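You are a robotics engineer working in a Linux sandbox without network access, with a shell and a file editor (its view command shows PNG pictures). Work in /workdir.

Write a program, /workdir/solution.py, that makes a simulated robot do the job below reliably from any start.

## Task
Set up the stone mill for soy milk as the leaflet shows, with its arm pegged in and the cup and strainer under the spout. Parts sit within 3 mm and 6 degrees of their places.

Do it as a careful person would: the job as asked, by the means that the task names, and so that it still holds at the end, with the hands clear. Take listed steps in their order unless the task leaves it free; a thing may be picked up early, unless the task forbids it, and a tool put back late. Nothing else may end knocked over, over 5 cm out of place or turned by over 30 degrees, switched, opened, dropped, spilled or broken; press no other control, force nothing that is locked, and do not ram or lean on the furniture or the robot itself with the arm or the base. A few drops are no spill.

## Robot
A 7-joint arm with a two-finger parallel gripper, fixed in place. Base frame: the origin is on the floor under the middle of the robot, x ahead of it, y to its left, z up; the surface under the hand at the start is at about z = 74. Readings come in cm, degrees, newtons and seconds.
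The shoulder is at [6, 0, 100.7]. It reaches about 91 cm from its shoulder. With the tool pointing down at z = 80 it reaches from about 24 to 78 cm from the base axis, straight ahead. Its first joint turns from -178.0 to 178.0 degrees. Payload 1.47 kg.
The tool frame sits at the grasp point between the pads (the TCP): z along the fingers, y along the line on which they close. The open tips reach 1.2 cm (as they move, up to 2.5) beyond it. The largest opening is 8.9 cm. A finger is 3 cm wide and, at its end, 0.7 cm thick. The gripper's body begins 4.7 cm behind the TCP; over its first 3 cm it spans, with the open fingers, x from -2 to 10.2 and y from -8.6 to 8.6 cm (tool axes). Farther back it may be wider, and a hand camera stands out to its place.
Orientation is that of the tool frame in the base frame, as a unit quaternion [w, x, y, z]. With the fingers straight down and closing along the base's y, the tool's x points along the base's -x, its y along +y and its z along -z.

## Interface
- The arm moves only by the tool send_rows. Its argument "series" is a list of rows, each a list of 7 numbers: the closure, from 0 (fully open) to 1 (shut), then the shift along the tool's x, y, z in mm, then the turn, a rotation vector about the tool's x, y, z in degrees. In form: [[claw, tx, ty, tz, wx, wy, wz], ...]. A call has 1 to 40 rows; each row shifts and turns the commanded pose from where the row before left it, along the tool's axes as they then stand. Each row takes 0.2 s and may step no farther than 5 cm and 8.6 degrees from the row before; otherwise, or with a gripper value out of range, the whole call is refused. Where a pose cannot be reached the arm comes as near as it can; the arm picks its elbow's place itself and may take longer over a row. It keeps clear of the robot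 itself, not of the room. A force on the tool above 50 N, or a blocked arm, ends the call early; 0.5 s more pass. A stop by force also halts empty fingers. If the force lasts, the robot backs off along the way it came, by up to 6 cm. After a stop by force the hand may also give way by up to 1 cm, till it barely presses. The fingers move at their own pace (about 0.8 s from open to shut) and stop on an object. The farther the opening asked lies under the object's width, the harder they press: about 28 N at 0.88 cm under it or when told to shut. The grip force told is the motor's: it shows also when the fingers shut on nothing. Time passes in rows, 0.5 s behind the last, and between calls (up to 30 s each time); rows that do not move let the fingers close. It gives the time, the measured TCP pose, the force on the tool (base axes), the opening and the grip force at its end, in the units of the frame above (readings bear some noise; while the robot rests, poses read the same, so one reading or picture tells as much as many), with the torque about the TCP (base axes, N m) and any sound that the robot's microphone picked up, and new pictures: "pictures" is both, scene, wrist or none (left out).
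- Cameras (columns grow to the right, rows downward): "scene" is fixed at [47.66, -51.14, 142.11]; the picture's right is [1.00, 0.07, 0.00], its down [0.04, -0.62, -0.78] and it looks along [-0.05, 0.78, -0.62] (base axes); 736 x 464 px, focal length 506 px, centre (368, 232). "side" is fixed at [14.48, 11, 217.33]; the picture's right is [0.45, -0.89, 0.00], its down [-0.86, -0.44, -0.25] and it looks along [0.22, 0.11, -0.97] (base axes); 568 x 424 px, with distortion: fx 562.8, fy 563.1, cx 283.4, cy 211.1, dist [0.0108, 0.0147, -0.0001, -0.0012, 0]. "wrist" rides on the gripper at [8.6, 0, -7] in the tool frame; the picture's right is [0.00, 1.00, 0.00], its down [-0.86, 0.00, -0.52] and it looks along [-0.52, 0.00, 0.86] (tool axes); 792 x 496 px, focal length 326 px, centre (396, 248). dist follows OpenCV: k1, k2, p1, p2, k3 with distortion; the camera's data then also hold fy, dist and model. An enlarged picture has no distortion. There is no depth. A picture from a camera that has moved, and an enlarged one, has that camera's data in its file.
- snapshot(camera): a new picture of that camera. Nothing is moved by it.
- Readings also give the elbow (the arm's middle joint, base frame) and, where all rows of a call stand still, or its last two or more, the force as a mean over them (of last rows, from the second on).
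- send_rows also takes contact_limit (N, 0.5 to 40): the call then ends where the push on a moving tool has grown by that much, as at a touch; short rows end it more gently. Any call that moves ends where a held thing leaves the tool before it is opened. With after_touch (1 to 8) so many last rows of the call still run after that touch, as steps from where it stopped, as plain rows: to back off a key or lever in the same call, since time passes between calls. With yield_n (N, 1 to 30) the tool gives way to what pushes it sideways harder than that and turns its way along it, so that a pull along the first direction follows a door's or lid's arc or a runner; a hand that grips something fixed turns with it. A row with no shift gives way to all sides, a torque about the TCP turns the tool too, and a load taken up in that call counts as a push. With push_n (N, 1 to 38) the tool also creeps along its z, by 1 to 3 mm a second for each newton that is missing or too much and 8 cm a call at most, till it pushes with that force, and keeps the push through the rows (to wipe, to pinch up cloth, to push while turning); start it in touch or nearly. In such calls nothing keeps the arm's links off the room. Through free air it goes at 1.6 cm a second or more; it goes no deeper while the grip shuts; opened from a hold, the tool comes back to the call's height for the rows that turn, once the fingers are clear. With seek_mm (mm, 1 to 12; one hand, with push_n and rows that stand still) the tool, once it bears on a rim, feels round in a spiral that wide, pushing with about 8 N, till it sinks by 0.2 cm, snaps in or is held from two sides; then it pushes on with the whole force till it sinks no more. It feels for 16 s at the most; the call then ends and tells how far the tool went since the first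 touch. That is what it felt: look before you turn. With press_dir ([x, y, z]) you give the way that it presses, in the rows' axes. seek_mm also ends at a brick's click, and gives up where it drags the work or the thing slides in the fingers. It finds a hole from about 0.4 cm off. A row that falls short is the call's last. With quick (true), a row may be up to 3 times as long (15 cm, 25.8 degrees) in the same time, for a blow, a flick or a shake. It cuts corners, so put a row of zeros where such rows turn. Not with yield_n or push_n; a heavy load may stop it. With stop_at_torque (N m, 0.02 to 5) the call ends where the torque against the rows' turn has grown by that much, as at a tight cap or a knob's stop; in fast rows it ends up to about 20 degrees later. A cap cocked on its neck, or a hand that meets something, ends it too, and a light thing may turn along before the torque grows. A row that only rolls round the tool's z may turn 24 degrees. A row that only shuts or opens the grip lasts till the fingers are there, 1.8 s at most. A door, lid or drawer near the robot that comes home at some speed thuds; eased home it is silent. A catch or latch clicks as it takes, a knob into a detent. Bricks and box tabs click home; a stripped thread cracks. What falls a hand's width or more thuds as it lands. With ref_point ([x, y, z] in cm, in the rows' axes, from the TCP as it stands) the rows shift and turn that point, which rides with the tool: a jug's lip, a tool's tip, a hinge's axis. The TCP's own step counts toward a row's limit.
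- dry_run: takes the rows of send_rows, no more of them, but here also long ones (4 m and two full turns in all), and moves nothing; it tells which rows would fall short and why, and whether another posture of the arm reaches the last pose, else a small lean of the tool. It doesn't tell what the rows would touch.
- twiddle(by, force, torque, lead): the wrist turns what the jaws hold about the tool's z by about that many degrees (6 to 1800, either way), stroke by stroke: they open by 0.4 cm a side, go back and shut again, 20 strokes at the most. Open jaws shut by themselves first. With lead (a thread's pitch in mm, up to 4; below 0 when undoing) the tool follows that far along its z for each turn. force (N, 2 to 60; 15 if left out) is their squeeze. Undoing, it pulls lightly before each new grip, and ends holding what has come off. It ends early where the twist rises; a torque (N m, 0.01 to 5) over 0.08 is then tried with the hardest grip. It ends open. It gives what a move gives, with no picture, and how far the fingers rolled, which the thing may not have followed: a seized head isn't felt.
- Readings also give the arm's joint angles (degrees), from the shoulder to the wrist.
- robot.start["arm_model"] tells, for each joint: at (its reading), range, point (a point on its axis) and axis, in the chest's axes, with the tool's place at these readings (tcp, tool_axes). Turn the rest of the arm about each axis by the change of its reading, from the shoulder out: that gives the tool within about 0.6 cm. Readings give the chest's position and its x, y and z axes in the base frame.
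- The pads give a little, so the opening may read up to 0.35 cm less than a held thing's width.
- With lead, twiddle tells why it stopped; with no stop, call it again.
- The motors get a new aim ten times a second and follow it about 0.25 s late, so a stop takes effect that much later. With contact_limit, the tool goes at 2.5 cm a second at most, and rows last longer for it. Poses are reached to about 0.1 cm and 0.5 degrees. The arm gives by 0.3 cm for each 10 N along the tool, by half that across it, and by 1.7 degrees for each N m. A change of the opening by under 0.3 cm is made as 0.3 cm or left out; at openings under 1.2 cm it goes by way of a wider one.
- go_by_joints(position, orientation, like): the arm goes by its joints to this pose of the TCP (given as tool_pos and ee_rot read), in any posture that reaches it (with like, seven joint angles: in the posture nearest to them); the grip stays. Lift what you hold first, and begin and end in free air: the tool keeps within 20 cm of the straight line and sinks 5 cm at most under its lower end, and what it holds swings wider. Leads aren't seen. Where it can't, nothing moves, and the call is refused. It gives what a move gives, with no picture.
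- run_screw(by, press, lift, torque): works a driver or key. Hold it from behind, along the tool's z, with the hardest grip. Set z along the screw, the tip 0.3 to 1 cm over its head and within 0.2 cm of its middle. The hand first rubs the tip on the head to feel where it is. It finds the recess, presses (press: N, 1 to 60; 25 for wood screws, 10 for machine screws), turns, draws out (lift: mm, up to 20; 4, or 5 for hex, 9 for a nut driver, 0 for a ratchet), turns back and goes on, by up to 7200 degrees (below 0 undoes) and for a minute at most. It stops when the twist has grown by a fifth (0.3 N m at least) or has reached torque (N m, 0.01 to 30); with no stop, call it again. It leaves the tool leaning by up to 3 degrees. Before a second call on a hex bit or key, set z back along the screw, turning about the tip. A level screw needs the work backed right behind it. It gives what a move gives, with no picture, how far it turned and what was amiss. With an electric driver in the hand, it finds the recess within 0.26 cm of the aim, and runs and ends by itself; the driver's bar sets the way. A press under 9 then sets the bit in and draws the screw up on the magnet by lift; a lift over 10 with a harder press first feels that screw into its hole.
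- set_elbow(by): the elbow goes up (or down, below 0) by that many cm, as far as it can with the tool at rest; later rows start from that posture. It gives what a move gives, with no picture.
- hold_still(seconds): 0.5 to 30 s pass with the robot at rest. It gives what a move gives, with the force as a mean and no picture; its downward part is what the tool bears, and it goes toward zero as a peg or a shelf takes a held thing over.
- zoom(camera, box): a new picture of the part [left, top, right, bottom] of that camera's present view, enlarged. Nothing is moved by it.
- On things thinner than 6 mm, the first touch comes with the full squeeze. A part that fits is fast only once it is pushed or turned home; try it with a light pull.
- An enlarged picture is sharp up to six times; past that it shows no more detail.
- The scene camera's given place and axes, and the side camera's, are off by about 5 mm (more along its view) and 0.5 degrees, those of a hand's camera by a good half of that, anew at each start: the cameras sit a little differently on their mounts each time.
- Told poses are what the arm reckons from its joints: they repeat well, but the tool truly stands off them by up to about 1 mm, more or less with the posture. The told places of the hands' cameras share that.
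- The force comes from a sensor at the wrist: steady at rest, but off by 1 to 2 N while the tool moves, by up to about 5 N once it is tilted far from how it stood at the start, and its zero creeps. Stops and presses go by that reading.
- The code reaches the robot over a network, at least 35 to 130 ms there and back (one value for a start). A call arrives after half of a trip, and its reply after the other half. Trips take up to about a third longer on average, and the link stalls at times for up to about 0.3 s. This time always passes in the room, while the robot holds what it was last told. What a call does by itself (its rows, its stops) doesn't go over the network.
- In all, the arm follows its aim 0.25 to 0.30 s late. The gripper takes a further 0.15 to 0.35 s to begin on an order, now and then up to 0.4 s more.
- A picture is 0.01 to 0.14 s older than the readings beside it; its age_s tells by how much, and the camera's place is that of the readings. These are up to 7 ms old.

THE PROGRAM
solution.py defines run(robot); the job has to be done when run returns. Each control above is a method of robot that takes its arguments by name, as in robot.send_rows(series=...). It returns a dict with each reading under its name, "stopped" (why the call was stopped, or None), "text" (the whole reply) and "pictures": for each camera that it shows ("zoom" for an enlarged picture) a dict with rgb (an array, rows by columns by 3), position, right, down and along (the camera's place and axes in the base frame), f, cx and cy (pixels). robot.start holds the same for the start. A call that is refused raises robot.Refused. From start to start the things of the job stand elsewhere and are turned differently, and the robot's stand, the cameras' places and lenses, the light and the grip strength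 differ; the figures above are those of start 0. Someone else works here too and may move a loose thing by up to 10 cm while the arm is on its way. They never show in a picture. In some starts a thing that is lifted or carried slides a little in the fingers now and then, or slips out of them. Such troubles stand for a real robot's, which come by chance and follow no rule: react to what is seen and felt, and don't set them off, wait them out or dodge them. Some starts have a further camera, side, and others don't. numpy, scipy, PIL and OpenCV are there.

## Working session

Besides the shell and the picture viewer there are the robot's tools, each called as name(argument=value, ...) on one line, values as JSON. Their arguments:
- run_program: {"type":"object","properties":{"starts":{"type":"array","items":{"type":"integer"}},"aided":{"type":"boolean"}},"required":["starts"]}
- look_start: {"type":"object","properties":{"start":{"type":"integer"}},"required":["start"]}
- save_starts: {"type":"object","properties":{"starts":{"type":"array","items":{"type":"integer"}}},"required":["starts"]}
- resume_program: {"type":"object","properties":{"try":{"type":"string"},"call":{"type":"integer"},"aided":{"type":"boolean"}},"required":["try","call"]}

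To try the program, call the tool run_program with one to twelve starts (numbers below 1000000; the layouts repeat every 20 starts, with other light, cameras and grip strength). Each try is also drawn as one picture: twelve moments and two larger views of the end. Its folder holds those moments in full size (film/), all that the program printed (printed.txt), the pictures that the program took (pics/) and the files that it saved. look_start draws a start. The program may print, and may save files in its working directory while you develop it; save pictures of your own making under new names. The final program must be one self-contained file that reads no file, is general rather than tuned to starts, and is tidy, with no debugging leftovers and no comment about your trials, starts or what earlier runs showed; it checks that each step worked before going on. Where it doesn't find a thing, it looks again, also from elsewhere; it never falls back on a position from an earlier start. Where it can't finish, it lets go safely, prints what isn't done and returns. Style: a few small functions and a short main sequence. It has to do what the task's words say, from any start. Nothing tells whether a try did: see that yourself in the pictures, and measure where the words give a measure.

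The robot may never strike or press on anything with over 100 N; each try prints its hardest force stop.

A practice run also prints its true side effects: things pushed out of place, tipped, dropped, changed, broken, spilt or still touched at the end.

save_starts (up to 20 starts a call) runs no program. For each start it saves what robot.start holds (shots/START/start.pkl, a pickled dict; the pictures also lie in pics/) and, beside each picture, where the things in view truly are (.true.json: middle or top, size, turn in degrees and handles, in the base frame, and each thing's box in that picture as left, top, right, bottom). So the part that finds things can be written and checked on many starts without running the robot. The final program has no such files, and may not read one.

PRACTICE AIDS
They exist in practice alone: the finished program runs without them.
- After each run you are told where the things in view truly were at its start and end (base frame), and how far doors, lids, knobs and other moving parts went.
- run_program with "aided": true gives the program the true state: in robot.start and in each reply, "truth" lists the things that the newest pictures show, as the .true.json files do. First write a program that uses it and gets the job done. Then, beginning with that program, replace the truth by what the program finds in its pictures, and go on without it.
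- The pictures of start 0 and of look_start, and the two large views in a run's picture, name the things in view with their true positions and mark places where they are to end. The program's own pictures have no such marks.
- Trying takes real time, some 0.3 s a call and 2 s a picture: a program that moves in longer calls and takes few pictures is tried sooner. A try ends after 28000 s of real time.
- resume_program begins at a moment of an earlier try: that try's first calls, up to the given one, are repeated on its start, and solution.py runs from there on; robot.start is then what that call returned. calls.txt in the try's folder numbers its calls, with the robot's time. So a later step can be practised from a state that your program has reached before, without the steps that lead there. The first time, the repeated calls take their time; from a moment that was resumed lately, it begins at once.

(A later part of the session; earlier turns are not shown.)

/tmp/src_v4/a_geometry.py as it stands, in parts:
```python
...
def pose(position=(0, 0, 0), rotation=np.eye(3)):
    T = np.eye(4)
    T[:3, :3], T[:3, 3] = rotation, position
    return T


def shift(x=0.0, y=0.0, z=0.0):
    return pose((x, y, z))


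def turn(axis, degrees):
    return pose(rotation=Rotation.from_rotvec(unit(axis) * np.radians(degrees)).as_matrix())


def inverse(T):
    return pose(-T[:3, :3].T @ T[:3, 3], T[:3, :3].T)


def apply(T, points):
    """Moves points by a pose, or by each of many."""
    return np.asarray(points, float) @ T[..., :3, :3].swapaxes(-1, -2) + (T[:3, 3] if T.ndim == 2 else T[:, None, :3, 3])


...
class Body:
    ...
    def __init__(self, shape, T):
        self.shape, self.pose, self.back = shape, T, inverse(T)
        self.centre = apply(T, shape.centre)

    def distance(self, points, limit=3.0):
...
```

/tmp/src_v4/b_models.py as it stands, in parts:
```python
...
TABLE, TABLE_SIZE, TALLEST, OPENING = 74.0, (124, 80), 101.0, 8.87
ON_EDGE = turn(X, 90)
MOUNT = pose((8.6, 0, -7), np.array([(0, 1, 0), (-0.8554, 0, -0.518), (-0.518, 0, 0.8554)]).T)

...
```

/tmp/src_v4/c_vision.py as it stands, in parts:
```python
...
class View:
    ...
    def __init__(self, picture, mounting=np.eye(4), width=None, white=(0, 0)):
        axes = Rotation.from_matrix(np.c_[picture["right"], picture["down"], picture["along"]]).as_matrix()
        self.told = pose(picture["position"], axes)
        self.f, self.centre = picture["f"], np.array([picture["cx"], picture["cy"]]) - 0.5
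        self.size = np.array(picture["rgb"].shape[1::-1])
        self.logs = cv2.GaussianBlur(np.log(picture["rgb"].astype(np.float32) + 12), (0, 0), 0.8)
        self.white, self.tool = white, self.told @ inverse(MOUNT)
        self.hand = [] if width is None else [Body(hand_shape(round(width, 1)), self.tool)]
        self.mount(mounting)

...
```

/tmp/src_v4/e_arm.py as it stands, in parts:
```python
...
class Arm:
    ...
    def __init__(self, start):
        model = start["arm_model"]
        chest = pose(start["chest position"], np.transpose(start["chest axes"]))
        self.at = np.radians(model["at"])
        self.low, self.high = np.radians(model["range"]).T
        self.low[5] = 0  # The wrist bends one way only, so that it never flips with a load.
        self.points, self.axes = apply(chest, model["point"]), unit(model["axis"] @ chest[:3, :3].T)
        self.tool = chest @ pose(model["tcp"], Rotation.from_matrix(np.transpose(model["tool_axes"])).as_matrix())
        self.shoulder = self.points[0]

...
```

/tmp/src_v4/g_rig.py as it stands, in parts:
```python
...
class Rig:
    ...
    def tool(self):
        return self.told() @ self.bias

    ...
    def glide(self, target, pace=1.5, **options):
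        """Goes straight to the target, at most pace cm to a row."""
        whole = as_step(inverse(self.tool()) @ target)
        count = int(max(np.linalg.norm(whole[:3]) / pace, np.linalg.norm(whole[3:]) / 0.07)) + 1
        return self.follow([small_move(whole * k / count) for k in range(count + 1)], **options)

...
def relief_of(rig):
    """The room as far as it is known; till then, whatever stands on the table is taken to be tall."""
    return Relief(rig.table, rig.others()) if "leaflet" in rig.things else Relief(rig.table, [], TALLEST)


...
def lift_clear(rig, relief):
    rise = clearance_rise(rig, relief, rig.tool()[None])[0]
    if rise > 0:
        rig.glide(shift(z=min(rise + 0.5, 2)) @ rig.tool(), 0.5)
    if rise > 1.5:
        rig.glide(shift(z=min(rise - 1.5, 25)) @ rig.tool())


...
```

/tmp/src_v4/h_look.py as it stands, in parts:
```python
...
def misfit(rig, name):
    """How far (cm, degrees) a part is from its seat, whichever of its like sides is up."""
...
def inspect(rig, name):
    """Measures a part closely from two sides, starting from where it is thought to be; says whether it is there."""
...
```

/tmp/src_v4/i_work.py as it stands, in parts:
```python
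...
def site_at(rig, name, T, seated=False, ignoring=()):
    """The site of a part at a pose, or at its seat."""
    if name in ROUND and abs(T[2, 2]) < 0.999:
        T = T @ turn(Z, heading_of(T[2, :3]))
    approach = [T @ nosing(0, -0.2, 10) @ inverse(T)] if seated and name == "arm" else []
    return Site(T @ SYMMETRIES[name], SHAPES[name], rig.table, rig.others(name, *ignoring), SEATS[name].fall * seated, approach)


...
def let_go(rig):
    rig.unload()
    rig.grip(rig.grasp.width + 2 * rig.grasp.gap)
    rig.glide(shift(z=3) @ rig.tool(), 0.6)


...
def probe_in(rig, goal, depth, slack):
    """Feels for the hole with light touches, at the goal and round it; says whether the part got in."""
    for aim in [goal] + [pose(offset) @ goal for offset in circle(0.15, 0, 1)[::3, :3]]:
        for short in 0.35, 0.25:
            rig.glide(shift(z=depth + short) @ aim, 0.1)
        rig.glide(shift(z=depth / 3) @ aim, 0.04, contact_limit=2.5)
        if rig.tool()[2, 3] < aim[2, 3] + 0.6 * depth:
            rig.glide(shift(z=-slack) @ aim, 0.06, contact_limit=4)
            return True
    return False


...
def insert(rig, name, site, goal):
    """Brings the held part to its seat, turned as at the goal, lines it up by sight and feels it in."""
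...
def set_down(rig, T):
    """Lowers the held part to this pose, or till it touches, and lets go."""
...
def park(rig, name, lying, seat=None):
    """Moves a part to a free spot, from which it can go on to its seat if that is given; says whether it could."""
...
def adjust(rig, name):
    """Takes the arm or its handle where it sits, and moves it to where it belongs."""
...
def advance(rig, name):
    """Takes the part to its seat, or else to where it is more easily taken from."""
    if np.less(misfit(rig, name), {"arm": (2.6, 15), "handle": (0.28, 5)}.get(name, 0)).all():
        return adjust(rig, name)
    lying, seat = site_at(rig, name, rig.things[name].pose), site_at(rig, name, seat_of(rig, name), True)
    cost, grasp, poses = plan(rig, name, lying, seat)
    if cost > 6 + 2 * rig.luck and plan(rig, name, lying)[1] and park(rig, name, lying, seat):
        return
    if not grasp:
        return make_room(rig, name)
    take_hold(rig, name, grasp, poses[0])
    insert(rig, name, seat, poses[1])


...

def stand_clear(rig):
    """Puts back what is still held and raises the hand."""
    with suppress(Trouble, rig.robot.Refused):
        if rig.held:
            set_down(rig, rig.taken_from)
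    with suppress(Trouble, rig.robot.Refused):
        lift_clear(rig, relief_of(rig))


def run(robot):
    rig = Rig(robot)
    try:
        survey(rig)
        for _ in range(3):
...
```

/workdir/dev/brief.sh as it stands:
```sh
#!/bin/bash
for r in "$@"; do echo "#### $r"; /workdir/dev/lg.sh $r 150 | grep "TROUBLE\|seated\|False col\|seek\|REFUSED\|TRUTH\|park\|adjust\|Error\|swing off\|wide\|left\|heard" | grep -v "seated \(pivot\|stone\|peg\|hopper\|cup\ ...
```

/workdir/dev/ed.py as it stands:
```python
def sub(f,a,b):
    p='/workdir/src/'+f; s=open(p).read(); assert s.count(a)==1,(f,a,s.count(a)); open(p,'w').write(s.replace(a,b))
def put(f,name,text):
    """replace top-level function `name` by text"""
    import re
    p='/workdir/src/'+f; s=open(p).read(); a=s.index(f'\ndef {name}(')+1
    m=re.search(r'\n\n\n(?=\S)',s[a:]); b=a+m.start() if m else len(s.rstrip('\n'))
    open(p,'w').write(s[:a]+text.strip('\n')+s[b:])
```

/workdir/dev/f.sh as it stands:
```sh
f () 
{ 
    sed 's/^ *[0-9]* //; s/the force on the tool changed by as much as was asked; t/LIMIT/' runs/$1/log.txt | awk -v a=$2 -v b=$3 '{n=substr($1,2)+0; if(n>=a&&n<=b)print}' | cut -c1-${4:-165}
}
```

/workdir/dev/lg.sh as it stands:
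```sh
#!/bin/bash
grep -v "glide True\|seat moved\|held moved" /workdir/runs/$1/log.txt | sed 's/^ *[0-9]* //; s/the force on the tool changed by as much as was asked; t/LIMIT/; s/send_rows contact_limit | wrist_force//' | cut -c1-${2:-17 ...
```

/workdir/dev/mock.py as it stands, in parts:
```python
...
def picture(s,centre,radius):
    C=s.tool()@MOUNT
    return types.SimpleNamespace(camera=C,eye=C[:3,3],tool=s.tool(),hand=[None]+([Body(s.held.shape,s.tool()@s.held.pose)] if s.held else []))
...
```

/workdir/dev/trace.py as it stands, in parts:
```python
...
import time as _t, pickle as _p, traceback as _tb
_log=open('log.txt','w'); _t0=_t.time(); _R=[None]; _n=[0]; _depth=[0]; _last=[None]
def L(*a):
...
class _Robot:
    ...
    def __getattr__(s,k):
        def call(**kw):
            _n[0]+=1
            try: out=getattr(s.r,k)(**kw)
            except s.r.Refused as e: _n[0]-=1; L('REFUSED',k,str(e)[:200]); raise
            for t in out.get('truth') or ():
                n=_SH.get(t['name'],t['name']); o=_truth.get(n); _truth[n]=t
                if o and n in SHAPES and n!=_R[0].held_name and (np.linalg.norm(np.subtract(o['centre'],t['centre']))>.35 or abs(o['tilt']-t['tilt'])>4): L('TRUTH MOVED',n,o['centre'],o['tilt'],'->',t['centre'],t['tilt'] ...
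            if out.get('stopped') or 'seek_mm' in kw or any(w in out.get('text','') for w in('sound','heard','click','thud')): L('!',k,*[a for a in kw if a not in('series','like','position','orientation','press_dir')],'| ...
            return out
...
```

```bash
cd /workdir && python3 - <<'E'
import sys; sys.path.insert(0,'dev')
from ed import sub,put
sub('a_geometry.py','''        self.shape, self.pose, self.back = shape, T, inverse(T)
        self.centre = apply(T, shape.centre)
''','''        self.shape, self.pose = shape, rigid(T)
        self.back, self.centre = inverse(self.pose), apply(self.pose, shape.centre)
''')
sub('a_geometry.py','''def apply(T, points):''','''def rigid(T):
    """The pose cleared of rounding errors, which would grow from one product to the next."""
    left, _, right = np.linalg.svd(T[:3, :3])
    return pose(T[:3, 3], left @ right)


def apply(T, points):''')
sub('b_models.py','''MOUNT = pose((8.6, 0, -7), np.array([(0, 1, 0), (-0.8554, 0, -0.518), (-0.518, 0, 0.8554)]).T)''','''MOUNT = shift(8.6, 0, -7) @ turn(Y, -31.2) @ turn(Z, 90)''')
sub('c_vision.py','''axes = Rotation.from_matrix(np.c_[picture["right"], picture["down"], picture["along"]]).as_matrix()
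        self.told = pose(picture["position"], axes)''','''self.told = rigid(pose(picture["position"], np.c_[picture["right"], picture["down"], picture["along"]]))''')
sub('e_arm.py','''chest = pose(start["chest position"], np.transpose(start["chest axes"]))''','''chest = rigid(pose(start["chest position"], np.transpose(start["chest axes"])))''')
sub('e_arm.py','''chest @ pose(model["tcp"], Rotation.from_matrix(np.transpose(model["tool_axes"])).as_matrix())''','''chest @ rigid(pose(model["tcp"], np.transpose(model["tool_axes"])))''')
sub('i_work.py','''            rig.glide(shift(z=-slack) @ aim, 0.06, contact_limit=4)
            return True
    return False''','''            rig.glide(shift(z=-slack) @ aim, 0.06, contact_limit=4)
        if rig.tool()[2, 3] < aim[2, 3] + 0.3:
            return True
    return False''')
sub('i_work.py','''        return adjust(rig, name)
    lying, seat =''','''        return adjust(rig, name)
    if name == "arm" and "peg" in rig.mounted:
        rig.mounted.remove("peg")
        return inspect(rig, "peg") and park(rig, "peg", site_at(rig, "peg", rig.things["peg"].pose))
    lying, seat =''')
put('i_work.py','stand_clear','''
def stand_clear(rig):
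    """Puts back what is still held, or else lowers it where it is, and raises the hand."""
    with suppress(Trouble, rig.robot.Refused):
        if rig.held:
            set_down(rig, rig.taken_from)
    with suppress(Trouble, rig.robot.Refused):
        if rig.held:
            rig.glide(shift(z=TABLE - rig.tool()[2, 3]) @ rig.tool(), 0.2, contact_limit=3)
            let_go(rig)
    with suppress(Trouble, rig.robot.Refused):
        lift_clear(rig, relief_of(rig))
''')
E
python3 - <<'E'
s=open('/workdir/dev/trace.py').read()
s=s.replace("""            _n[0]+=1
            try: out""","""            _n[0]+=1
            if _n[0]>_cap[0]: raise RuntimeError('dev cap on calls')
            try: out""").replace("_log=open(","_cap=[850]; _log=open(")
open('/workdir/dev/trace.py','w').write(s)
E
grep -h "^ *[0-9]* c[0-9]* end" runs/016_*/log.txt; python3 dev/build.py trace; sed -n 1,200p dev/mock.py
```

```text
 1379 c513 end 837.3 cpu 198 MB 248
 1755 c535 end 1105.2 cpu 519 MB 229
 1291 c458 end 779.7 cpu 212 MB 239
 1249 c454 end 770.5 cpu 190 MB 248
 1222 c443 end 719.4 cpu 186 MB 246
 1874 c746 end 1239.3 cpu 265 MB 250
 1305 c455 end 773.4 cpu 204 MB 250
 1956 c739 end 1319.3 cpu 391 MB 287
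 1784 c689 end 1180.7 cpu 264 MB 279
1918 lines
# kinematic dry run of the whole job: python3 dev/mock.py [-v] starts...
import sys; sys.path.insert(0,'/workdir/dev')
from lib import *
exec(load('z'))
import types
V='-v' in sys.argv; args=[a for a in sys.argv[1:] if a.lstrip('-').isdigit() and a[0]!='-']
LOG=[]
def L(*a):
    LOG.append(' '.join(map(str,a)))
    if V: print(*a,flush=True)
def _f(v,d=2): return '['+' '.join(f'{x:.{d}f}' for x in np.ravel(v))+']'
class Mock:
    class Refused(Exception): pass
    def __init__(s,start):
        s.start=start; s.arm=Arm(start); s.q=np.radians(start['joint angles']); s.w=8.87; s.obj=None; s.n=0; s.swings=[]; s.short=0
    def out(s,stopped=None):
        T=s.arm.chain(s.q[None])[2][0]; x,y,z,w=Rotation.from_matrix(T[:3,:3]).as_quat(); s.n+=1
        return {'tool_pos':T[:3,3].tolist(),'ee_rot':[w,x,y,z],'joint angles':np.degrees(s.q).tolist(),'grip_width':s.w,'stopped':stopped,'wrist_force':[0,0,0],'grip_force':28,'text':''}
    def go_by_joints(s,position,orientation,like):
        s.swings.append((s.q,np.radians(like))); s.q=np.radians(like); return s.out()
    def hold_still(s,seconds): return s.out()
    def send_rows(s,series,**o):
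        T=s.arm.chain(s.q[None])[2][0]
        for r in series:
            T=T@small_move(np.r_[np.array(r[1:4])/10,np.radians(r[4:])])
        s.w=max(8.87*(1-series[-1][0]),s.obj or 0) if series[-1][0]>0.99 else 8.87*(1-series[-1][0])
        q,c=s.arm.solve(T[None],s.q[None],6)
        if not np.isfinite(c[0]): q,c=s.arm.solve(T[None],q,6)
        if not np.isfinite(c[0]): s.short+=1; L('SHORT',_f(T[:3,3],0),_f(np.degrees(q),0))
        s.q=q[0]; return s.out()
def picture(s,centre,radius):
    C=s.tool()@MOUNT
    return types.SimpleNamespace(camera=C,eye=C[:3,3],tool=s.tool(),hand=[None]+([Body(s.held.shape,s.tool()@s.held.pose)] if s.held else []))
Rig.picture=picture
fit=lambda body,*a,**k: body
best_fit=lambda bodies,*a:(2,bodies[0])
polish=lambda name,best,*a:best
borne_out=lambda *a,**k:True
in_sight=lambda *a:True
survey_mill=lambda rig:None
edge_support=lambda *a,**k:1
_th=take_hold
def take_hold(rig,name,grasp,lying):
    rig.robot.obj=grasp.width; L('take',name); _th(rig,name,grasp,lying)
_lg=let_go
def let_go(rig):
    n=rig.held_name; _lg(rig); b=rig.things[n]
    if np.linalg.norm((b.centre-apply(seat_of(rig,n),b.shape.centre))[:2])<.5 if SEATS[n].on in rig.things else False:
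        rig.things[n]=Body(b.shape,pose(apply(seat_of(rig,n),b.shape.centre)-b.centre)@b.pose)
    else: rig.things[n]=Body(b.shape,shift(z=.3)@b.pose); L('PARKED',n)
_dr=drag
def drag(rig,name):
    rig.robot.obj=0; r=_dr(rig,name); L('TROUBLE drag',r)
    if r: rig.things[name]=Body(SHAPES[name],pose(2*rig.tool()[:3,0])@rig.things[name].pose)
    return r
_pl=plan
def plan(rig,name,*sites):
    r=_pl(rig,name,*sites); L('plan',name,len(sites),f'{r[0]:.2f}',*((f'g {r[1].cost:.2f} w {r[1].width} gap {r[1].gap} tilt {angle((r[2][0]@r[1].tool)[:3,2],-Z):.0f} beta {angle(r[1].tool[:3,2],-Z):.0f} at',_f(r[1].tool[:3,3])) if r[1] else ())); return r
def print(*a,**k):
    import builtins
    if a and ': ' in str(a[0]) and not k: L('TROUBLE',*a)
    else: builtins.print(*a,**k)
_ti=Trouble.__init__
Trouble.__init__=lambda s,m:(L('TROUBLE',m),None)[1]
survey_parts=lambda *a:None
def world(i):
    cal,G=pickle.load(open(f'/workdir/dev/gt{i}.pkl','rb')); Tb,F,wh=pickle.load(open(f'/workdir/dev/room{i}.pkl','rb'))
    W={n:Body(SHAPES[n],T) for n,T in (F|G).items()}
    for n in PINS:
        p=W[n].skin()[:,:3]; d=np.min([p[:,2]-74,W['rack'].distance(p)])
        if i==2 and n=='pivot': W[n]=Body(SHAPES[n],pose(-.12*W['rack'].pose[:3,1])@W[n].pose)
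        if d<0 and abs(W[n].pose[2,2])<.5: W[n]=Body(SHAPES[n],shift(z=-d)@W[n].pose)
    rig=Rig(Mock(start_of(i))); rig.table=Tb; rig.things=W
    rig.reading=rig.robot.out(); return rig
if __name__=='__main__':
  for i in map(int,args):
    LOG.clear(); rig=world(i); t0=time.process_time(); res=[]
    for n in SEATS:
        k=len(LOG); ok=True
        missing=lambda rig:[] if n in rig.mounted else [n]
        try: assemble(rig)
        except Trouble: ok=False
        odd=[l[8:] if 'TROUBLE' in l else l[:12] for l in LOG[k:] if l[:4] in('TROU','PARK','SHOR')]
        cost=[l.split()[3] for l in LOG[k:] if l.startswith('plan')]
        if odd or not ok or float(cost[0])>4: res.append(f'{n}{"" if ok else " FAILED"} {cost[:5]} {odd[:4]}')
        if not ok: break
    pickle.dump(rig.robot.swings,open(f'/tmp/swings{i}.pkl','wb'))
    print(i,f'{time.process_time()-t0:.0f}s {rig.robot.n} calls',*res,sep=' | ',flush=True)
```

```bash
cd /workdir && python3 - <<'E'
import sys; sys.path.insert(0,'dev')
from ed import sub,put
sub('i_work.py','''    if name == "arm" and "peg" in rig.mounted:
        rig.mounted.remove("peg")
        return inspect(rig, "peg") and park(''','''    if name == "arm" and "peg" in rig.things and misfit(rig, "peg")[0] < 1:
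        rig.mounted.discard("peg")
        return park(''')
E
python3 dev/build.py trace; timeout 300 python3 dev/mock.py 2 2>&1 | tail -3
```

```text
1918 lines
    seen[seen] = view.shows(skin[seen, :3], [body, *others])
                 ^^^^^^^^^^
AttributeError: 'types.SimpleNamespace' object has no attribute 'shows'
```

```bash
cd /workdir && sed -i 's/^in_sight=lambda \*a:True/in_sight=lambda *a:True\nidentified=lambda *a:True\nfollow_mark=lambda *a:None/' dev/mock.py && (timeout 500 python3 dev/mock.py 2 4 2>&1 | tail -5) & (sleep 1; cd /workdir; timeout 500 python3 dev/mock.py 15 17 2>&1 | tail -5); wait
```

```text
15 | 42s 276 calls | pivot ['4.59'] [] | peg ['5.73'] []
17 | 51s 274 calls | arm ['30.00', '3.09', '4.61', '2.50', '2.63'] ['PARKED arm'] | peg ['4.24'] []
2 | 140s 408 calls | pivot ['30.00', '30.00', '30.00', '30.00', '30.00'] ['drag True', 'drag True', 'drag True', 'drag True']
4 | 45s 244 calls | peg ['4.09'] []
```

run_program(starts=[202,204,205,211,212,215,216,217,219], aided=true)

```text
start 202: the program ran to its end; ended at 1598 s after 850 calls; force stops 0; side effects: mill pivot on the floor; picture: runs/019_start202/film.png
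truly, at the start (base frame, cm): stone mill basin middle [44.7, 32.1, 79.9], turned 63.0 degrees; brass pivot middle [28.1, 63.5, 74.6], turned 50.0 degrees; top millstone middle [30.3, 49.9, 77.5], turned -141.0 degrees; mill arm middle [17.7, 47.2, 75.7], turned -103.0 degrees; locking peg middle [19.1, 63.0, 76.2], turned -8.0 degrees; mill handle middle [31.8, 61.8, 75.4], turned 130.0 degrees; bean hopper middle [59.2, 18.0, 77.4], turned 84.0 degrees; soy milk cup middle [75.1, 10.4, 77.6], turned -83.0 degrees; pulp strainer middle [61.6, 1.5, 76.7], turned 59.0 degrees; bamboo spout middle [55.7, 9.4, 76.2], turned -6.0 degrees; green draining board middle [24.4, 51.6, 75.2], turned -51.0 degrees
truly, at the end (base frame, cm): stone mill basin middle [50.2, 29.9, 79.9], turned 61.0 degrees; brass pivot middle [12.5, 85.9, 0.6], turned 156.0 degrees; top millstone middle [25.2, 46.0, 78.3], turned -112.0 degrees; mill arm middle [44.1, 60.2, 74.7], turned -122.0 degrees; locking peg middle [19.1, 63.0, 76.2], turned -8.0 degrees; mill handle middle [0.7, 60.6, 75.1], turned -176.0 degrees; bean hopper middle [59.2, 18.0, 77.4], turned 84.0 degrees; soy milk cup middle [75.1, 10.4, 77.6], turned -83.0 degrees; pulp strainer middle [61.6, 1.5, 76.7], turned 59.0 degrees; bamboo spout middle [55.7, 9.4, 76.2], turned -6.0 degrees; green draining board middle [24.4, 51.6, 75.2], turned -51.0 degrees
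ine 1099, in swing
    arrived = self.note(self.robot.go_by_joints(position=tools[-1, :3, 3].tolist(), orientation=[w, x, y, z],
                        ~~~~~~~~~~~~~~~~~~~~~~~^^^^^^^^^^^^^^^^^^^^^^^^^^^^^^^^^^^^^^^^^^^^^^^^^^^^^^^^^^^^^^
                                                like=np.degrees(posture).tolist()))
                                                ^^^^^^^^^^^^^^^^^^^^^^^^^^^^^^^^^^
  File "solution.py", line 1816, in call
    if _n[0]>_cap[0]: raise RuntimeError('dev cap on calls')
                      ^^^^^^^^^^^^^^^^^^^^^^^^^^^^^^^^^^^^^^
RuntimeError: dev cap on calls

start 204: the program ran to its end; ended at 800 s after 486 calls; force stops 0; side effects: none; picture: runs/019_start204/film.png
truly, at the start (base frame, cm): stone mill basin middle [54.6, 4.5, 79.9], turned -101.0 degrees; brass pivot middle [40.8, 47.7, 76.4], turned -24.0 degrees; top millstone middle [53.1, 30.7, 77.5], turned -96.0 degrees; mill arm middle [39.6, 38.9, 76.3], turned -107.0 degrees; locking peg middle [35.1, 31.0, 75.6], turned -169.0 degrees; mill handle middle [43.5, 27.6, 78.6], turned 119.0 degrees; bean hopper middle [50.5, -19.7, 77.4], turned -49.0 degrees; soy milk cup middle [52.7, -32.0, 77.6], turned -40.0 degrees; pulp strainer middle [38.5, -34.3, 76.7], turned -159.0 degrees; bamboo spout middle [35.3, -19.0, 76.2], turned 52.0 degrees; green draining board middle [42.0, 36.9, 75.2], turned -77.0 degrees; stone mill leaflet middle [82.6, 9.3, 87.3], turned -90.0 degrees
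truly, at the end (base frame, cm): stone mill basin middle [54.6, 4.5, 79.9], turned -101.0 degrees; brass pivot middle [55.5, 8.8, 85.6], turned -61.0 degrees; top millstone middle [55.5, 8.8, 88.3], turned 169.0 degrees; mill arm middle [49.0, 10.0, 87.7], turned 169.0 degrees; locking peg middle [51.9, 9.6, 89.5], turned 34.0 degrees; mill handle middle [45.7, 10.7, 90.6], turned 93.0 degrees; bean hopper middle [55.4, 8.8, 91.7], turned -14.0 degrees; soy milk cup middle [52.8, -4.7, 78.2], turned -66.0 degrees; pulp strainer middle [52.7, -4.7, 80.3], turned 175.0 degrees; bamboo spout middle [53.7, -0.5, 84.3], turned -101.0 degrees; green draining board middle [44.3, -25.5, 74.5], turned -85.0 degrees
The mill is set up.

start 205: the program ran to its end; ended at 983 s after 578 calls; force stops 0; side effects: none; picture: runs/019_start205/film.png
truly, at the start (base frame, cm): stone mill basin middle [52.2, -7.3, 79.9], turned 3.0 degrees; brass pivot middle [44.4, 18.0, 76.4], turned -50.0 degrees; top millstone middle [54.3, 13.5, 77.3], turned -24.0 degrees; mill arm middle [46.6, 29.2, 76.1], turned -134.0 degrees; locking peg middle [35.2, 30.9, 74.6], turned -25.0 degrees; mill handle middle [43.1, 13.4, 78.6], turned 139.0 degrees; bean hopper middle [55.3, -35.5, 76.3], turned -103.0 degrees; soy milk cup middle [51.4, -49.7, 77.6], turned 103.0 degrees; pulp strainer middle [33.5, -44.4, 76.3], turned 113.0 degrees; bamboo spout middle [37.2, -31.8, 76.2], turned 127.0 degrees; green draining board middle [44.6, 21.6, 75.2], turned -101.0 degrees
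truly, at the end (base frame, cm): stone mill basin middle [52.2, -7.3, 79.9], turned 3.0 degrees; brass pivot middle [47.8, -7.5, 85.6], turned -35.0 degrees; top millstone middle [47.9, -7.4, 88.3], turned -87.0 degrees; mill arm middle [48.2, -14.1, 87.7], turned -87.0 degrees; locking peg middle [48.0, -11.1, 89.5], turned -117.0 degrees; mill handle middle [48.4, -17.6, 90.6], turned 106.0 degrees; bean hopper middle [47.9, -7.4, 91.7], turned -147.0 degrees; soy milk cup middle [61.6, -6.8, 78.2], turned 121.0 degrees; pulp strainer middle [61.7, -6.7, 80.3], turned -177.0 degrees; bamboo spout middle [57.2, -7.1, 84.3], turned 3.0 degrees; green draining board middle [43.9, -40.5, 74.5], turned -80.0 degrees
The mill is set up.

start 211: the program ran to its end; ended at 780 s after 467 calls; force stops 0; side effects: none; picture: runs/019_start211/film.png
truly, at the start (base frame, cm): stone mill basin middle [40.9, 35.2, 79.9], turned -115.0 degrees; brass pivot middle [12.1, 57.1, 76.4], turned 58.0 degrees; top millstone middle [28.8, 50.8, 77.5], turned 146.0 degrees; mill arm middle [20.7, 60.3, 76.1], turned 5.0 degrees; locking peg middle [5.6, 54.6, 75.6], turned 123.0 degrees; mill handle middle [19.6, 40.2, 78.6], turned -129.0 degrees; bean hopper middle [57.0, 19.4, 77.4], turned -106.0 degrees; soy milk cup middle [64.5, 5.3, 77.6], turned -47.0 degrees; pulp strainer middle [58.6, -1.0, 76.7], turned 83.0 degrees; bamboo spout middle [51.2, 12.5, 76.2], turned -48.0 degrees; green draining board middle [18.6, 52.8, 75.2], turned -53.0 degrees
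truly, at the end (base frame, cm): stone mill basin middle [40.9, 35.2, 79.9], turned -115.0 degrees; brass pivot middle [42.8, 39.1, 85.6], turned 8.0 degrees; top millstone middle [42.9, 39.1, 88.3], turned 155.0 degrees; mill arm middle [36.9, 42.0, 87.7], turned 155.0 degrees; locking peg middle [39.5, 40.8, 89.5], turned 80.0 degrees; mill handle middle [33.8, 43.5, 90.6], turned -140.0 degrees; bean hopper middle [42.9, 39.2, 91.7], turned -71.0 degrees; soy milk cup middle [36.9, 26.7, 78.2], turned -133.0 degrees; pulp strainer middle [37.0, 26.7, 80.3], turned 41.0 degrees; bamboo spout middle [38.7, 30.7, 84.3], turned -117.0 degrees; green draining board middle [58.8, 11.2, 74.5], turned -48.0 degrees
The mill is set up.

start 212: the program ran to its end; ended at 1135 s after 656 calls; force stops 0; side effects: none; picture: runs/019_start212/film.png
truly, at the start (base frame, cm): stone mill basin middle [34.7, 35.9, 79.9], turned -79.0 degrees; brass pivot middle [7.3, 50.2, 76.4], turned -72.0 degrees; top millstone middle [17.9, 55.8, 77.5], turned -132.0 degrees; mill arm middle [-6.3, 63.5, 74.7], turned 77.0 degrees; locking peg middle [5.9, 54.9, 75.6], turned 164.0 degrees; mill handle middle [19.9, 42.1, 75.1], turned 56.0 degrees; bean hopper middle [52.6, 19.9, 77.4], turned -46.0 degrees; soy milk cup middle [65.9, 18.9, 77.2], turned 18.0 degrees; pulp strainer middle [60.1, 6.8, 76.7], turned -14.0 degrees; bamboo spout middle [50.9, 7.5, 76.2], turned -133.0 degrees; green draining board middle [55.9, 12.3, 74.5], turned -36.0 degrees
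truly, at the end (base frame, cm): stone mill basin middle [34.7, 35.9, 79.9], turned -79.0 degrees; brass pivot middle [33.9, 40.1, 85.6], turned -109.0 degrees; top millstone middle [34.1, 40.2, 88.3], turned -169.0 degrees; mill arm middle [27.6, 38.8, 87.7], turned -169.0 degrees; locking peg middle [30.4, 39.5, 89.5], turned 101.0 degrees; mill handle middle [24.2, 38.1, 90.6], turned 131.0 degrees; bean hopper middle [34.1, 40.2, 91.7], turned -4.0 degrees; soy milk cup middle [36.6, 26.5, 78.2], turned 96.0 degrees; pulp strainer middle [36.7, 26.5, 80.3], turned 162.0 degrees; bamboo spout middle [35.7, 30.9, 84.3], turned -79.0 degrees; green draining board middle [11.7, 56.3, 75.2], turned -42.0 degrees
The mill is set up.

start 215: the program ran to its end; ended at 821 s after 485 calls; force stops 0; side effects: none; picture: runs/019_start215/film.png
truly, at the start (base frame, cm): stone mill basin middle [51.1, 6.9, 79.9], turned 15.0 degrees; brass pivot middle [33.2, 34.2, 74.6], turned 94.0 degrees; top millstone middle [49.3, 33.0, 77.5], turned 153.0 degrees; mill arm middle [52.4, 48.0, 74.7], turned 125.0 degrees; locking peg middle [35.6, 46.7, 75.6], turned 75.0 degrees; mill handle middle [37.9, 29.4, 78.6], turned -158.0 degrees; bean hopper middle [49.5, -13.5, 77.4], turned -114.0 degrees; soy milk cup middle [48.9, -24.7, 77.6], turned 167.0 degrees; pulp strainer middle [38.7, -31.8, 76.7], turned -114.0 degrees; bamboo spout middle [36.6, -13.6, 76.2], turned 142.0 degrees
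truly, at the end (base frame, cm): stone mill basin middle [51.1, 6.9, 79.9], turned 15.0 degrees; brass pivot middle [46.9, 5.8, 85.6], turned -1.0 degrees; top millstone middle [46.9, 5.9, 88.3], turned -74.0 degrees; mill arm middle [48.7, -0.5, 87.7], turned -74.0 degrees; locking peg middle [47.8, 2.3, 89.5], turned -150.0 degrees; mill handle middle [49.7, -3.9, 90.6], turned 160.0 degrees; bean hopper middle [46.9, 5.8, 91.7], turned -68.0 degrees; soy milk cup middle [60.1, 9.4, 78.2], turned -118.0 degrees; pulp strainer middle [60.2, 9.4, 80.3], turned -69.0 degrees; bamboo spout middle [56.0, 8.2, 84.3], turned 16.0 degrees
The mill is set up.

start 216: the program ran to its end; ended at 720 s after 444 calls; force stops 0; side effects: none; picture: runs/019_start216/film.png
truly, at the start (base frame, cm): stone mill basin middle [52.9, 37.8, 79.9], turned -54.0 degrees; brass pivot middle [28.7, 45.9, 76.4], turned -178.0 degrees; top millstone middle [36.4, 53.6, 77.5], turned 28.0 degrees; mill arm middle [19.1, 47.3, 75.7], turned 138.0 degrees; locking peg middle [17.8, 58.3, 75.6], turned 79.0 degrees; mill handle middle [27.3, 61.4, 78.6], turned -80.0 degrees; bean hopper middle [69.3, 21.1, 77.4], turned -3.0 degrees; soy milk cup middle [77.8, 12.2, 77.6], turned -31.0 degrees; pulp strainer middle [70.1, 2.2, 76.7], turned -48.0 degrees; bamboo spout middle [60.1, 9.1, 76.2], turned -100.0 degrees; green draining board middle [25.6, 52.9, 75.2], turned -37.0 degrees
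truly, at the end (base frame, cm): stone mill basin middle [52.9, 37.8, 79.9], turned -54.0 degrees; brass pivot middle [50.3, 41.4, 85.6], turned 156.0 degrees; top millstone middle [50.3, 41.5, 88.3], turned -145.0 degrees; mill arm middle [44.9, 37.5, 87.7], turned -143.0 degrees; locking peg middle [47.3, 39.3, 89.5], turned 81.0 degrees; mill handle middle [42.1, 35.4, 90.6], turned -101.0 degrees; bean hopper middle [50.3, 41.5, 91.7], turned 18.0 degrees; soy milk cup middle [58.5, 30.1, 78.2], turned 80.0 degrees; pulp strainer middle [58.4, 30.2, 80.3], turned -72.0 degrees; bamboo spout middle [55.8, 33.8, 84.3], turned -54.0 degrees; green draining board middle [25.6, 52.9, 75.2], turned -37.0 degrees
The mill is set up.

start 217: the program ran to its end; ended at 743 s after 455 calls; force stops 0; side effects: none; picture: runs/019_start217/film.png
truly, at the start (base frame, cm): stone mill basin middle [52.8, 39.6, 79.9], turned -104.0 degrees; brass pivot middle [19.9, 59.5, 76.4], turned -133.0 degrees; top millstone middle [29.6, 60.9, 77.5], turned -135.0 degrees; mill arm middle [21.2, 66.8, 76.2], turned 45.0 degrees; locking peg middle [14.9, 60.7, 75.6], turned 0.0 degrees; mill handle middle [24.5, 49.6, 78.6], turned 125.0 degrees; bean hopper middle [72.1, 19.8, 77.4], turned -16.0 degrees; soy milk cup middle [82.1, 17.5, 77.2], turned -146.0 degrees; pulp strainer middle [65.5, 7.4, 76.7], turned 32.0 degrees; bamboo spout middle [60.6, 17.4, 76.2], turned -47.0 degrees; green draining board middle [68.2, 16.3, 74.5], turned -47.0 degrees
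truly, at the end (base frame, cm): stone mill basin middle [52.8, 39.6, 79.9], turned -104.0 degrees; brass pivot middle [53.9, 43.9, 85.6], turned -164.0 degrees; top millstone middle [54.0, 43.9, 88.3], turned 166.0 degrees; mill arm middle [47.5, 45.5, 87.7], turned 166.0 degrees; locking peg middle [50.3, 44.9, 89.5], turned 60.0 degrees; mill handle middle [44.2, 46.4, 90.6], turned 98.0 degrees; bean hopper middle [54.0, 43.9, 91.7], turned 1.0 degrees; soy milk cup middle [50.6, 30.4, 78.2], turned -82.0 degrees; pulp strainer middle [50.6, 30.4, 80.3], turned -41.0 degrees; bamboo spout middle [51.6, 34.8, 84.3], turned -104.0 degrees; green draining board middle [68.2, 16.3, 74.5], turned -47.0 degrees
The mill is set up.

start 219: the program ran to its end; ended at 817 s after 489 calls; force stops 0; side effects: none; picture: runs/019_start219/film.png
truly, at the start (base frame, cm): stone mill basin middle [44.8, 39.8, 79.9], turned -165.0 degrees; brass pivot middle [14.7, 66.4, 76.4], turned 95.0 degrees; top millstone middle [21.2, 50.9, 77.5], turned -139.0 degrees; mill arm middle [11.7, 46.2, 75.7], turned 174.0 degrees; locking peg middle [20.5, 63.8, 74.6], turned -141.0 degrees; mill handle middle [27.6, 46.5, 77.6], turned -160.0 degrees; bean hopper middle [59.5, 16.5, 77.4], turned -59.0 degrees; soy milk cup middle [61.1, -1.7, 77.6], turned 89.0 degrees; pulp strainer middle [53.8, 4.0, 76.7], turned 43.0 degrees; bamboo spout middle [50.1, 16.0, 76.2], turned -103.0 degrees; green draining board middle [15.2, 52.4, 75.2], turned -49.0 degrees
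truly, at the end (base frame, cm): stone mill basin middle [44.8, 39.8, 79.9], turned -165.0 degrees; brass pivot middle [49.0, 40.9, 85.6], turned 45.0 degrees; top millstone middle [49.1, 40.8, 88.3], turned 105.0 degrees; mill arm middle [47.4, 47.2, 87.7], turned 105.0 degrees; locking peg middle [48.1, 44.5, 89.5], turned -90.0 degrees; mill handle middle [46.5, 50.5, 90.6], turned -175.0 degrees; bean hopper middle [49.0, 40.8, 91.7], turned -29.0 degrees; soy milk cup middle [35.6, 37.3, 78.2], turned 135.0 degrees; pulp strainer middle [35.5, 37.3, 80.3], turned -152.0 degrees; bamboo spout middle [39.9, 38.5, 84.3], turned -166.0 degrees; green draining board middle [15.3, 52.4, 75.2], turned -49.0 degrees; stone mill leaflet middle [61.7, 61.9, 87.3], turned -46.0 degrees
The mill is set up.
```

```bash
cd /workdir; dev/brief.sh 019_start202 | grep -v "swing off" | cut -c1-170 | head -70; for r in 204 205 211 212 215 216 217 219; do dev/brief.sh 019_start$r | grep -v "swing off" | cut -c1-170 | head -24; done
```

```text
#### 019_start202
c57   TRUTH MOVED pivot [28.1, 63.5, 74.6] 90 -> [30.3, 64.2, 74.6] 90
c75 park pivot
c89   ! go_by_joints | wrist_force: [0.1, 0.4, -0.7] | heard: thud | stopped: the held thing left the tool; the commanded pose is now the measur |
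c90   TROUBLE it has slipped out
c91    ! go_by_joints | wrist_force: [0.1, 0.4, -0.1] | heard: thud |
c122   seen pivot False col -0.99 edge 0.24 [42.88 22.70 86.43] tilt 106.4 yaw 49.9 | truth[12.5 85.9 0.6] 90 156.0
c137   seen pivot False col -0.70 edge 0.38 [53.70 8.68 76.88] tilt 87.8 yaw 82.7 | truth[12.5 85.9 0.6] 90 156.0
c138    TRUTH MOVED basin [44.7, 32.1, 79.9] 0 -> [50.2, 29.9, 79.9] 0
c163   seen pivot False col -0.36 edge 0.45 [56.19 10.86 76.17] tilt 146.2 yaw 0.6 | truth[12.5 85.9 0.6] 90 156.0
c203   TROUBLE it is not found
c268   seen pivot False col -0.52 edge 0.46 [19.07 63.02 76.39] tilt 157.2 yaw -3.2 | truth[12.5 85.9 0.6] 90 156.0
c275   TROUBLE it is not found
c300   seen pivot False col -0.19 edge 0.31 [56.88 8.53 76.19] tilt 90.9 yaw -94.0 | truth[12.5 85.9 0.6] 90 156.0
c326   seen pivot False col -0.50 edge 0.32 [56.14 10.83 75.41] tilt 89.9 yaw 76.3 | truth[12.5 85.9 0.6] 90 156.0
c351   seen pivot False col -0.52 edge 0.49 [19.53 62.59 73.56] tilt 162.2 yaw 0.4 | truth[12.5 85.9 0.6] 90 156.0
c358   TROUBLE it is not found
c384   seen basin False col -0.11 edge 0.14 [45.04 32.02 79.90] tilt 0.0 yaw 56.6 | truth[50.2 29.9 79.9] 0 61.0
c408  park peg
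c416  park handle
c454  park peg
c462  park arm
c499  park peg
c509  park stone
c578  seen pivot False col -0.45 edge 0.37 [53.74 8.46 76.23] tilt 77.1 yaw 90.0 | truth[12.5 85.9 0.6] 90 156.0
c604  seen pivot False col -0.58 edge 0.38 [57.45 10.05 74.94] tilt 96.0 yaw 81.0 | truth[12.5 85.9 0.6] 90 156.0
c630  TROUBLE it is not found
c682  seen pivot False col -0.57 edge 0.46 [57.33 9.71 75.15] tilt 82.4 yaw -93.8 | truth[12.5 85.9 0.6] 90 156.0
c716  seen pivot False col -0.20 edge 0.37 [57.24 8.52 75.51] tilt 94.0 yaw -96.5 | truth[12.5 85.9 0.6] 90 156.0
c731  seen pivot False col -0.67 edge 0.48 [69.24 65.88 97.85] tilt 53.5 yaw -4.2 | truth[12.5 85.9 0.6] 90 156.0
c746  TROUBLE it is not found
c806  seen pivot False col -0.64 edge 0.46 [54.49 8.20 75.66] tilt 106.2 yaw -94.6 | truth[12.5 85.9 0.6] 90 156.0
c833  park peg
c833  TROUBLE the fingers can't get at it
if _n[0]>_cap[0]: raise RuntimeError('dev cap on calls')
RuntimeError: dev cap on calls
#### 019_start204
c132  TRUTH MOVED arm [39.6, 38.9, 76.3] 11 -> [42.7, 33.9, 75.7] 0
c135  seen arm False col -0.99 edge 0.10 [39.41 38.90 76.32] tilt 11.4 yaw -107.4 | truth[42.7 33.9 75.7] 0 -85.0
c135  TROUBLE it has moved
c296 seated handle True [0.11 0.86] swivel 0.28 [-0.07 -0.08 -0.02]
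c486  seated handle True [0.08 1.09] swivel -0.12 [-0.04 -0.07 -0.00]
#### 019_start205
c174 seated arm True [0.22 0.95] swivel -0.20 [0.11 -0.08 -0.18]
c183 park peg
c298 seated handle True [0.09 1.77] swivel -0.01 [0.08 0.06 -0.01]
c445  TROUBLE out of reach
c458   seated handle True [0.09 1.30] swivel 0.06 [0.07 0.05 0.00]
c468  TROUBLE out of reach
c481   seated handle True [0.07 1.21] swivel 0.20 [0.06 0.03 -0.02]
c496  TROUBLE out of reach
c509   seated handle True [0.07 1.11] swivel 0.15 [0.07 0.02 -0.00]
c578  seated handle True [0.09 0.92] swivel 0.06 [0.08 0.04 0.01]
#### 019_start211
c267 seated handle True [0.08 0.61] swivel -0.35 [-0.08 -0.01 -0.00]
c467  seated handle True [0.09 0.74] swivel -0.57 [-0.08 0.02 -0.01]
#### 019_start212
c198  TROUBLE it does not go in
c240  ! send_rows | wrist_force: [-0.2, -0.6, -0.4] | stopped in row 4: the held thing left the tool; the commanded pose is now t |
c241  TROUBLE it has slipped out
c269   seated stone True [0.20 0.38]  [-0.15 -0.05 -0.11]
c382 park handle
c472 seated handle True [0.04 0.83] swivel 0.19 [0.03 0.03 0.01]
c656  seated handle True [0.07 0.42] swivel 0.45 [0.00 0.00 0.07]
#### 019_start215
c292 seated handle True [0.08 0.79] swivel 0.07 [0.07 0.01 -0.03]
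c485  seated handle True [0.10 1.25] swivel 0.54 [0.09 0.02 -0.04]
#### 019_start216
c129 seated stone True [0.21 0.50]  [-0.07 -0.15 -0.13]
c270 seated handle True [0.05 0.37] swivel -0.55 [0.03 0.03 -0.00]
c444  seated handle True [0.07 0.59] swivel -0.43 [0.06 -0.00 0.03]
#### 019_start217
c268 seated handle True [0.05 0.55] swivel -0.69 [0.01 -0.05 -0.01]
c455  seated handle True [0.08 0.67] swivel -0.81 [0.03 -0.04 -0.07]
#### 019_start219
c154   TRUTH MOVED pivot [49.0, 41.0, 85.6] 1 -> [49.0, 40.9, 85.6] 6
c190 park peg
c301 seated handle True [0.07 0.47] swivel -0.64 [-0.06 0.02 0.00]
c489  seated handle True [0.02 0.26] swivel -0.91 [-0.02 0.00 0.02]
```

```bash
cd /workdir && . dev/f.sh; f 019_start202 40 95 175 | grep -v "glide True" | head -70; f 019_start202 358 420 175 | grep -v "glide True\|swing" | head -40
```

```text
c42  find stone 1.33 [30.3 50.0 77.5]
c42  find arm 1.52 [17.7 47.3 75.6]
c42  find handle 1.91 [32.0 62.0 75.4]
c42  find peg 1.63 [19.2 63.0 76.4]
c42  find pivot 1.47 [28.2 63.6 74.6]
c42 ===== pivot
c49 seen pivot True col 0.91 edge 0.77 [28.21 63.55 74.58] tilt 89.5 yaw 48.3 | truth[28.1 63.5 74.6] 90 50.0
c49 plan pivot 2 30.00
c49 plan pivot 1 30.00
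c49 make_room pivot
c49  plan pivot 1 30.00
c49  plan pivot 1 30.00
c49  drag pivot
c50   grip 0 -> 0.0 22.5 F [-0.1 0.0 0.2]
c57   TRUTH MOVED pivot [28.1, 63.5, 74.6] 90 -> [30.3, 64.2, 74.6] 90
c68 find pivot 1.86 [30.5 64.1 74.6]
c68 seen pivot True col 0.84 edge 0.76 [30.54 64.12 74.60] tilt 90.3 yaw -130.2 | truth[30.4 64.1 74.6] 90 -130.0
c75 seen pivot True col 0.87 edge 0.81 [30.54 64.12 74.61] tilt 91.5 yaw -131.7 | truth[30.4 64.1 74.6] 90 -130.0
c75 plan pivot 2 6.38 g 2.83 w 1.2 gap 0.45 tilt 1 beta 90 at [2.20 0.00 -0.20]
c75 plan pivot 1 2.92 g 2.11 w 1.2 gap 0.8 tilt 14 beta 75 at [2.39 0.00 0.35]
c75 park pivot
c75  plan pivot 2 3.38 g 2.64 w 1.2 gap 0.45 tilt 1 beta 90 at [2.20 0.00 0.12]
c75  plan pivot 2 5.06 g 2.00 w 1.2 gap 0.8 tilt 0 beta 90 at [2.05 0.00 -0.52]
c75  take_hold pivot
c76   grip 2.1 -> 2.07 0.0 F [-0.2 0.1 0.1]
c80   seen pivot True col 0.83 edge 0.78 [30.52 64.15 74.58] tilt 88.6 yaw 138.3 | truth[30.4 64.1 74.6] 90 -130.0
c84   grip 0 -> 1.16 27.6 F [0.0 0.2 -0.3]
c84  set_down
c89   ! go_by_joints | wrist_force: [0.1, 0.4, -0.7] | heard: thud | stopped: the held thing left the tool; the commanded pose is now the measur |
c90   TROUBLE it has slipped out
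c90 recover pivot
c90  search pivot
c90   survey_parts
c91    ! go_by_joints | wrist_force: [0.1, 0.4, -0.1] | heard: thud |
c358    find pivot 0.51 [75.6 12.5 74.5]
c358   TROUBLE it is not found
c358 recover pivot
c358  search pivot
c358   survey_parts
c367    find pivot 0.80 [19.2 63.1 77.2]
c373   seen pivot True col 0.48 edge 0.76 [19.15 62.98 77.11] tilt 178.7 yaw -0.1 | truth[12.5 85.9 0.6] 90 156.0
c373  survey_mill
c384   seen basin False col -0.11 edge 0.14 [45.04 32.02 79.90] tilt 0.0 yaw 56.6 | truth[50.2 29.9 79.9] 0 61.0
c384   find basin 1.33 [50.2 30.0 79.9]
c384  survey_parts
c391   find stone 1.41 [30.3 49.9 77.5]
c391   find arm 1.54 [17.8 47.3 75.7]
c391   find handle 1.95 [32.0 62.0 75.5]
c391   find peg 1.52 [19.2 63.0 76.3]
c391   find pivot 0.00 None
c401 seen pivot True col -0.07 edge 0.64 [19.15 63.01 77.19] tilt 175.8 yaw -0.0 | truth[12.5 85.9 0.6] 90 156.0
c401 plan pivot 2 30.00
c401 plan pivot 1 30.00
c401 make_room pivot
c401  plan pivot 1 0.79 g 0.56 w 1.2 gap 0.8 tilt 4 beta 0 at [0.16 0.00 2.45]
c401  plan pivot 1 30.00
c408  seen peg True col 0.93 edge 0.83 [19.13 63.06 76.24] tilt 0.2 yaw -0.0 | truth[19.1 63.0 76.2] 0 -8.0
c408  park peg
c408   plan peg 2 30.00
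c408   plan peg 2 30.00
c408   plan peg 2 30.00
c408   plan peg 2 30.00
c408   plan peg 2 30.00
c408   plan peg 2 30.00
c416  seen handle True col 0.90 edge 0.83 [31.97 61.93 75.44] tilt 77.1 yaw -56.5 | truth[31.8 61.8 75.4] 76 130.0
c416  park handle
c416   plan handle 2 2.68 g 1.36 w 2.2 gap 0.8 tilt 15 beta 75 at [2.04 0.00 4.22]
c416   take_hold handle
c417    grip 3.8 -> 3.8 0.1 F [1.0 0.0 0.6]
```

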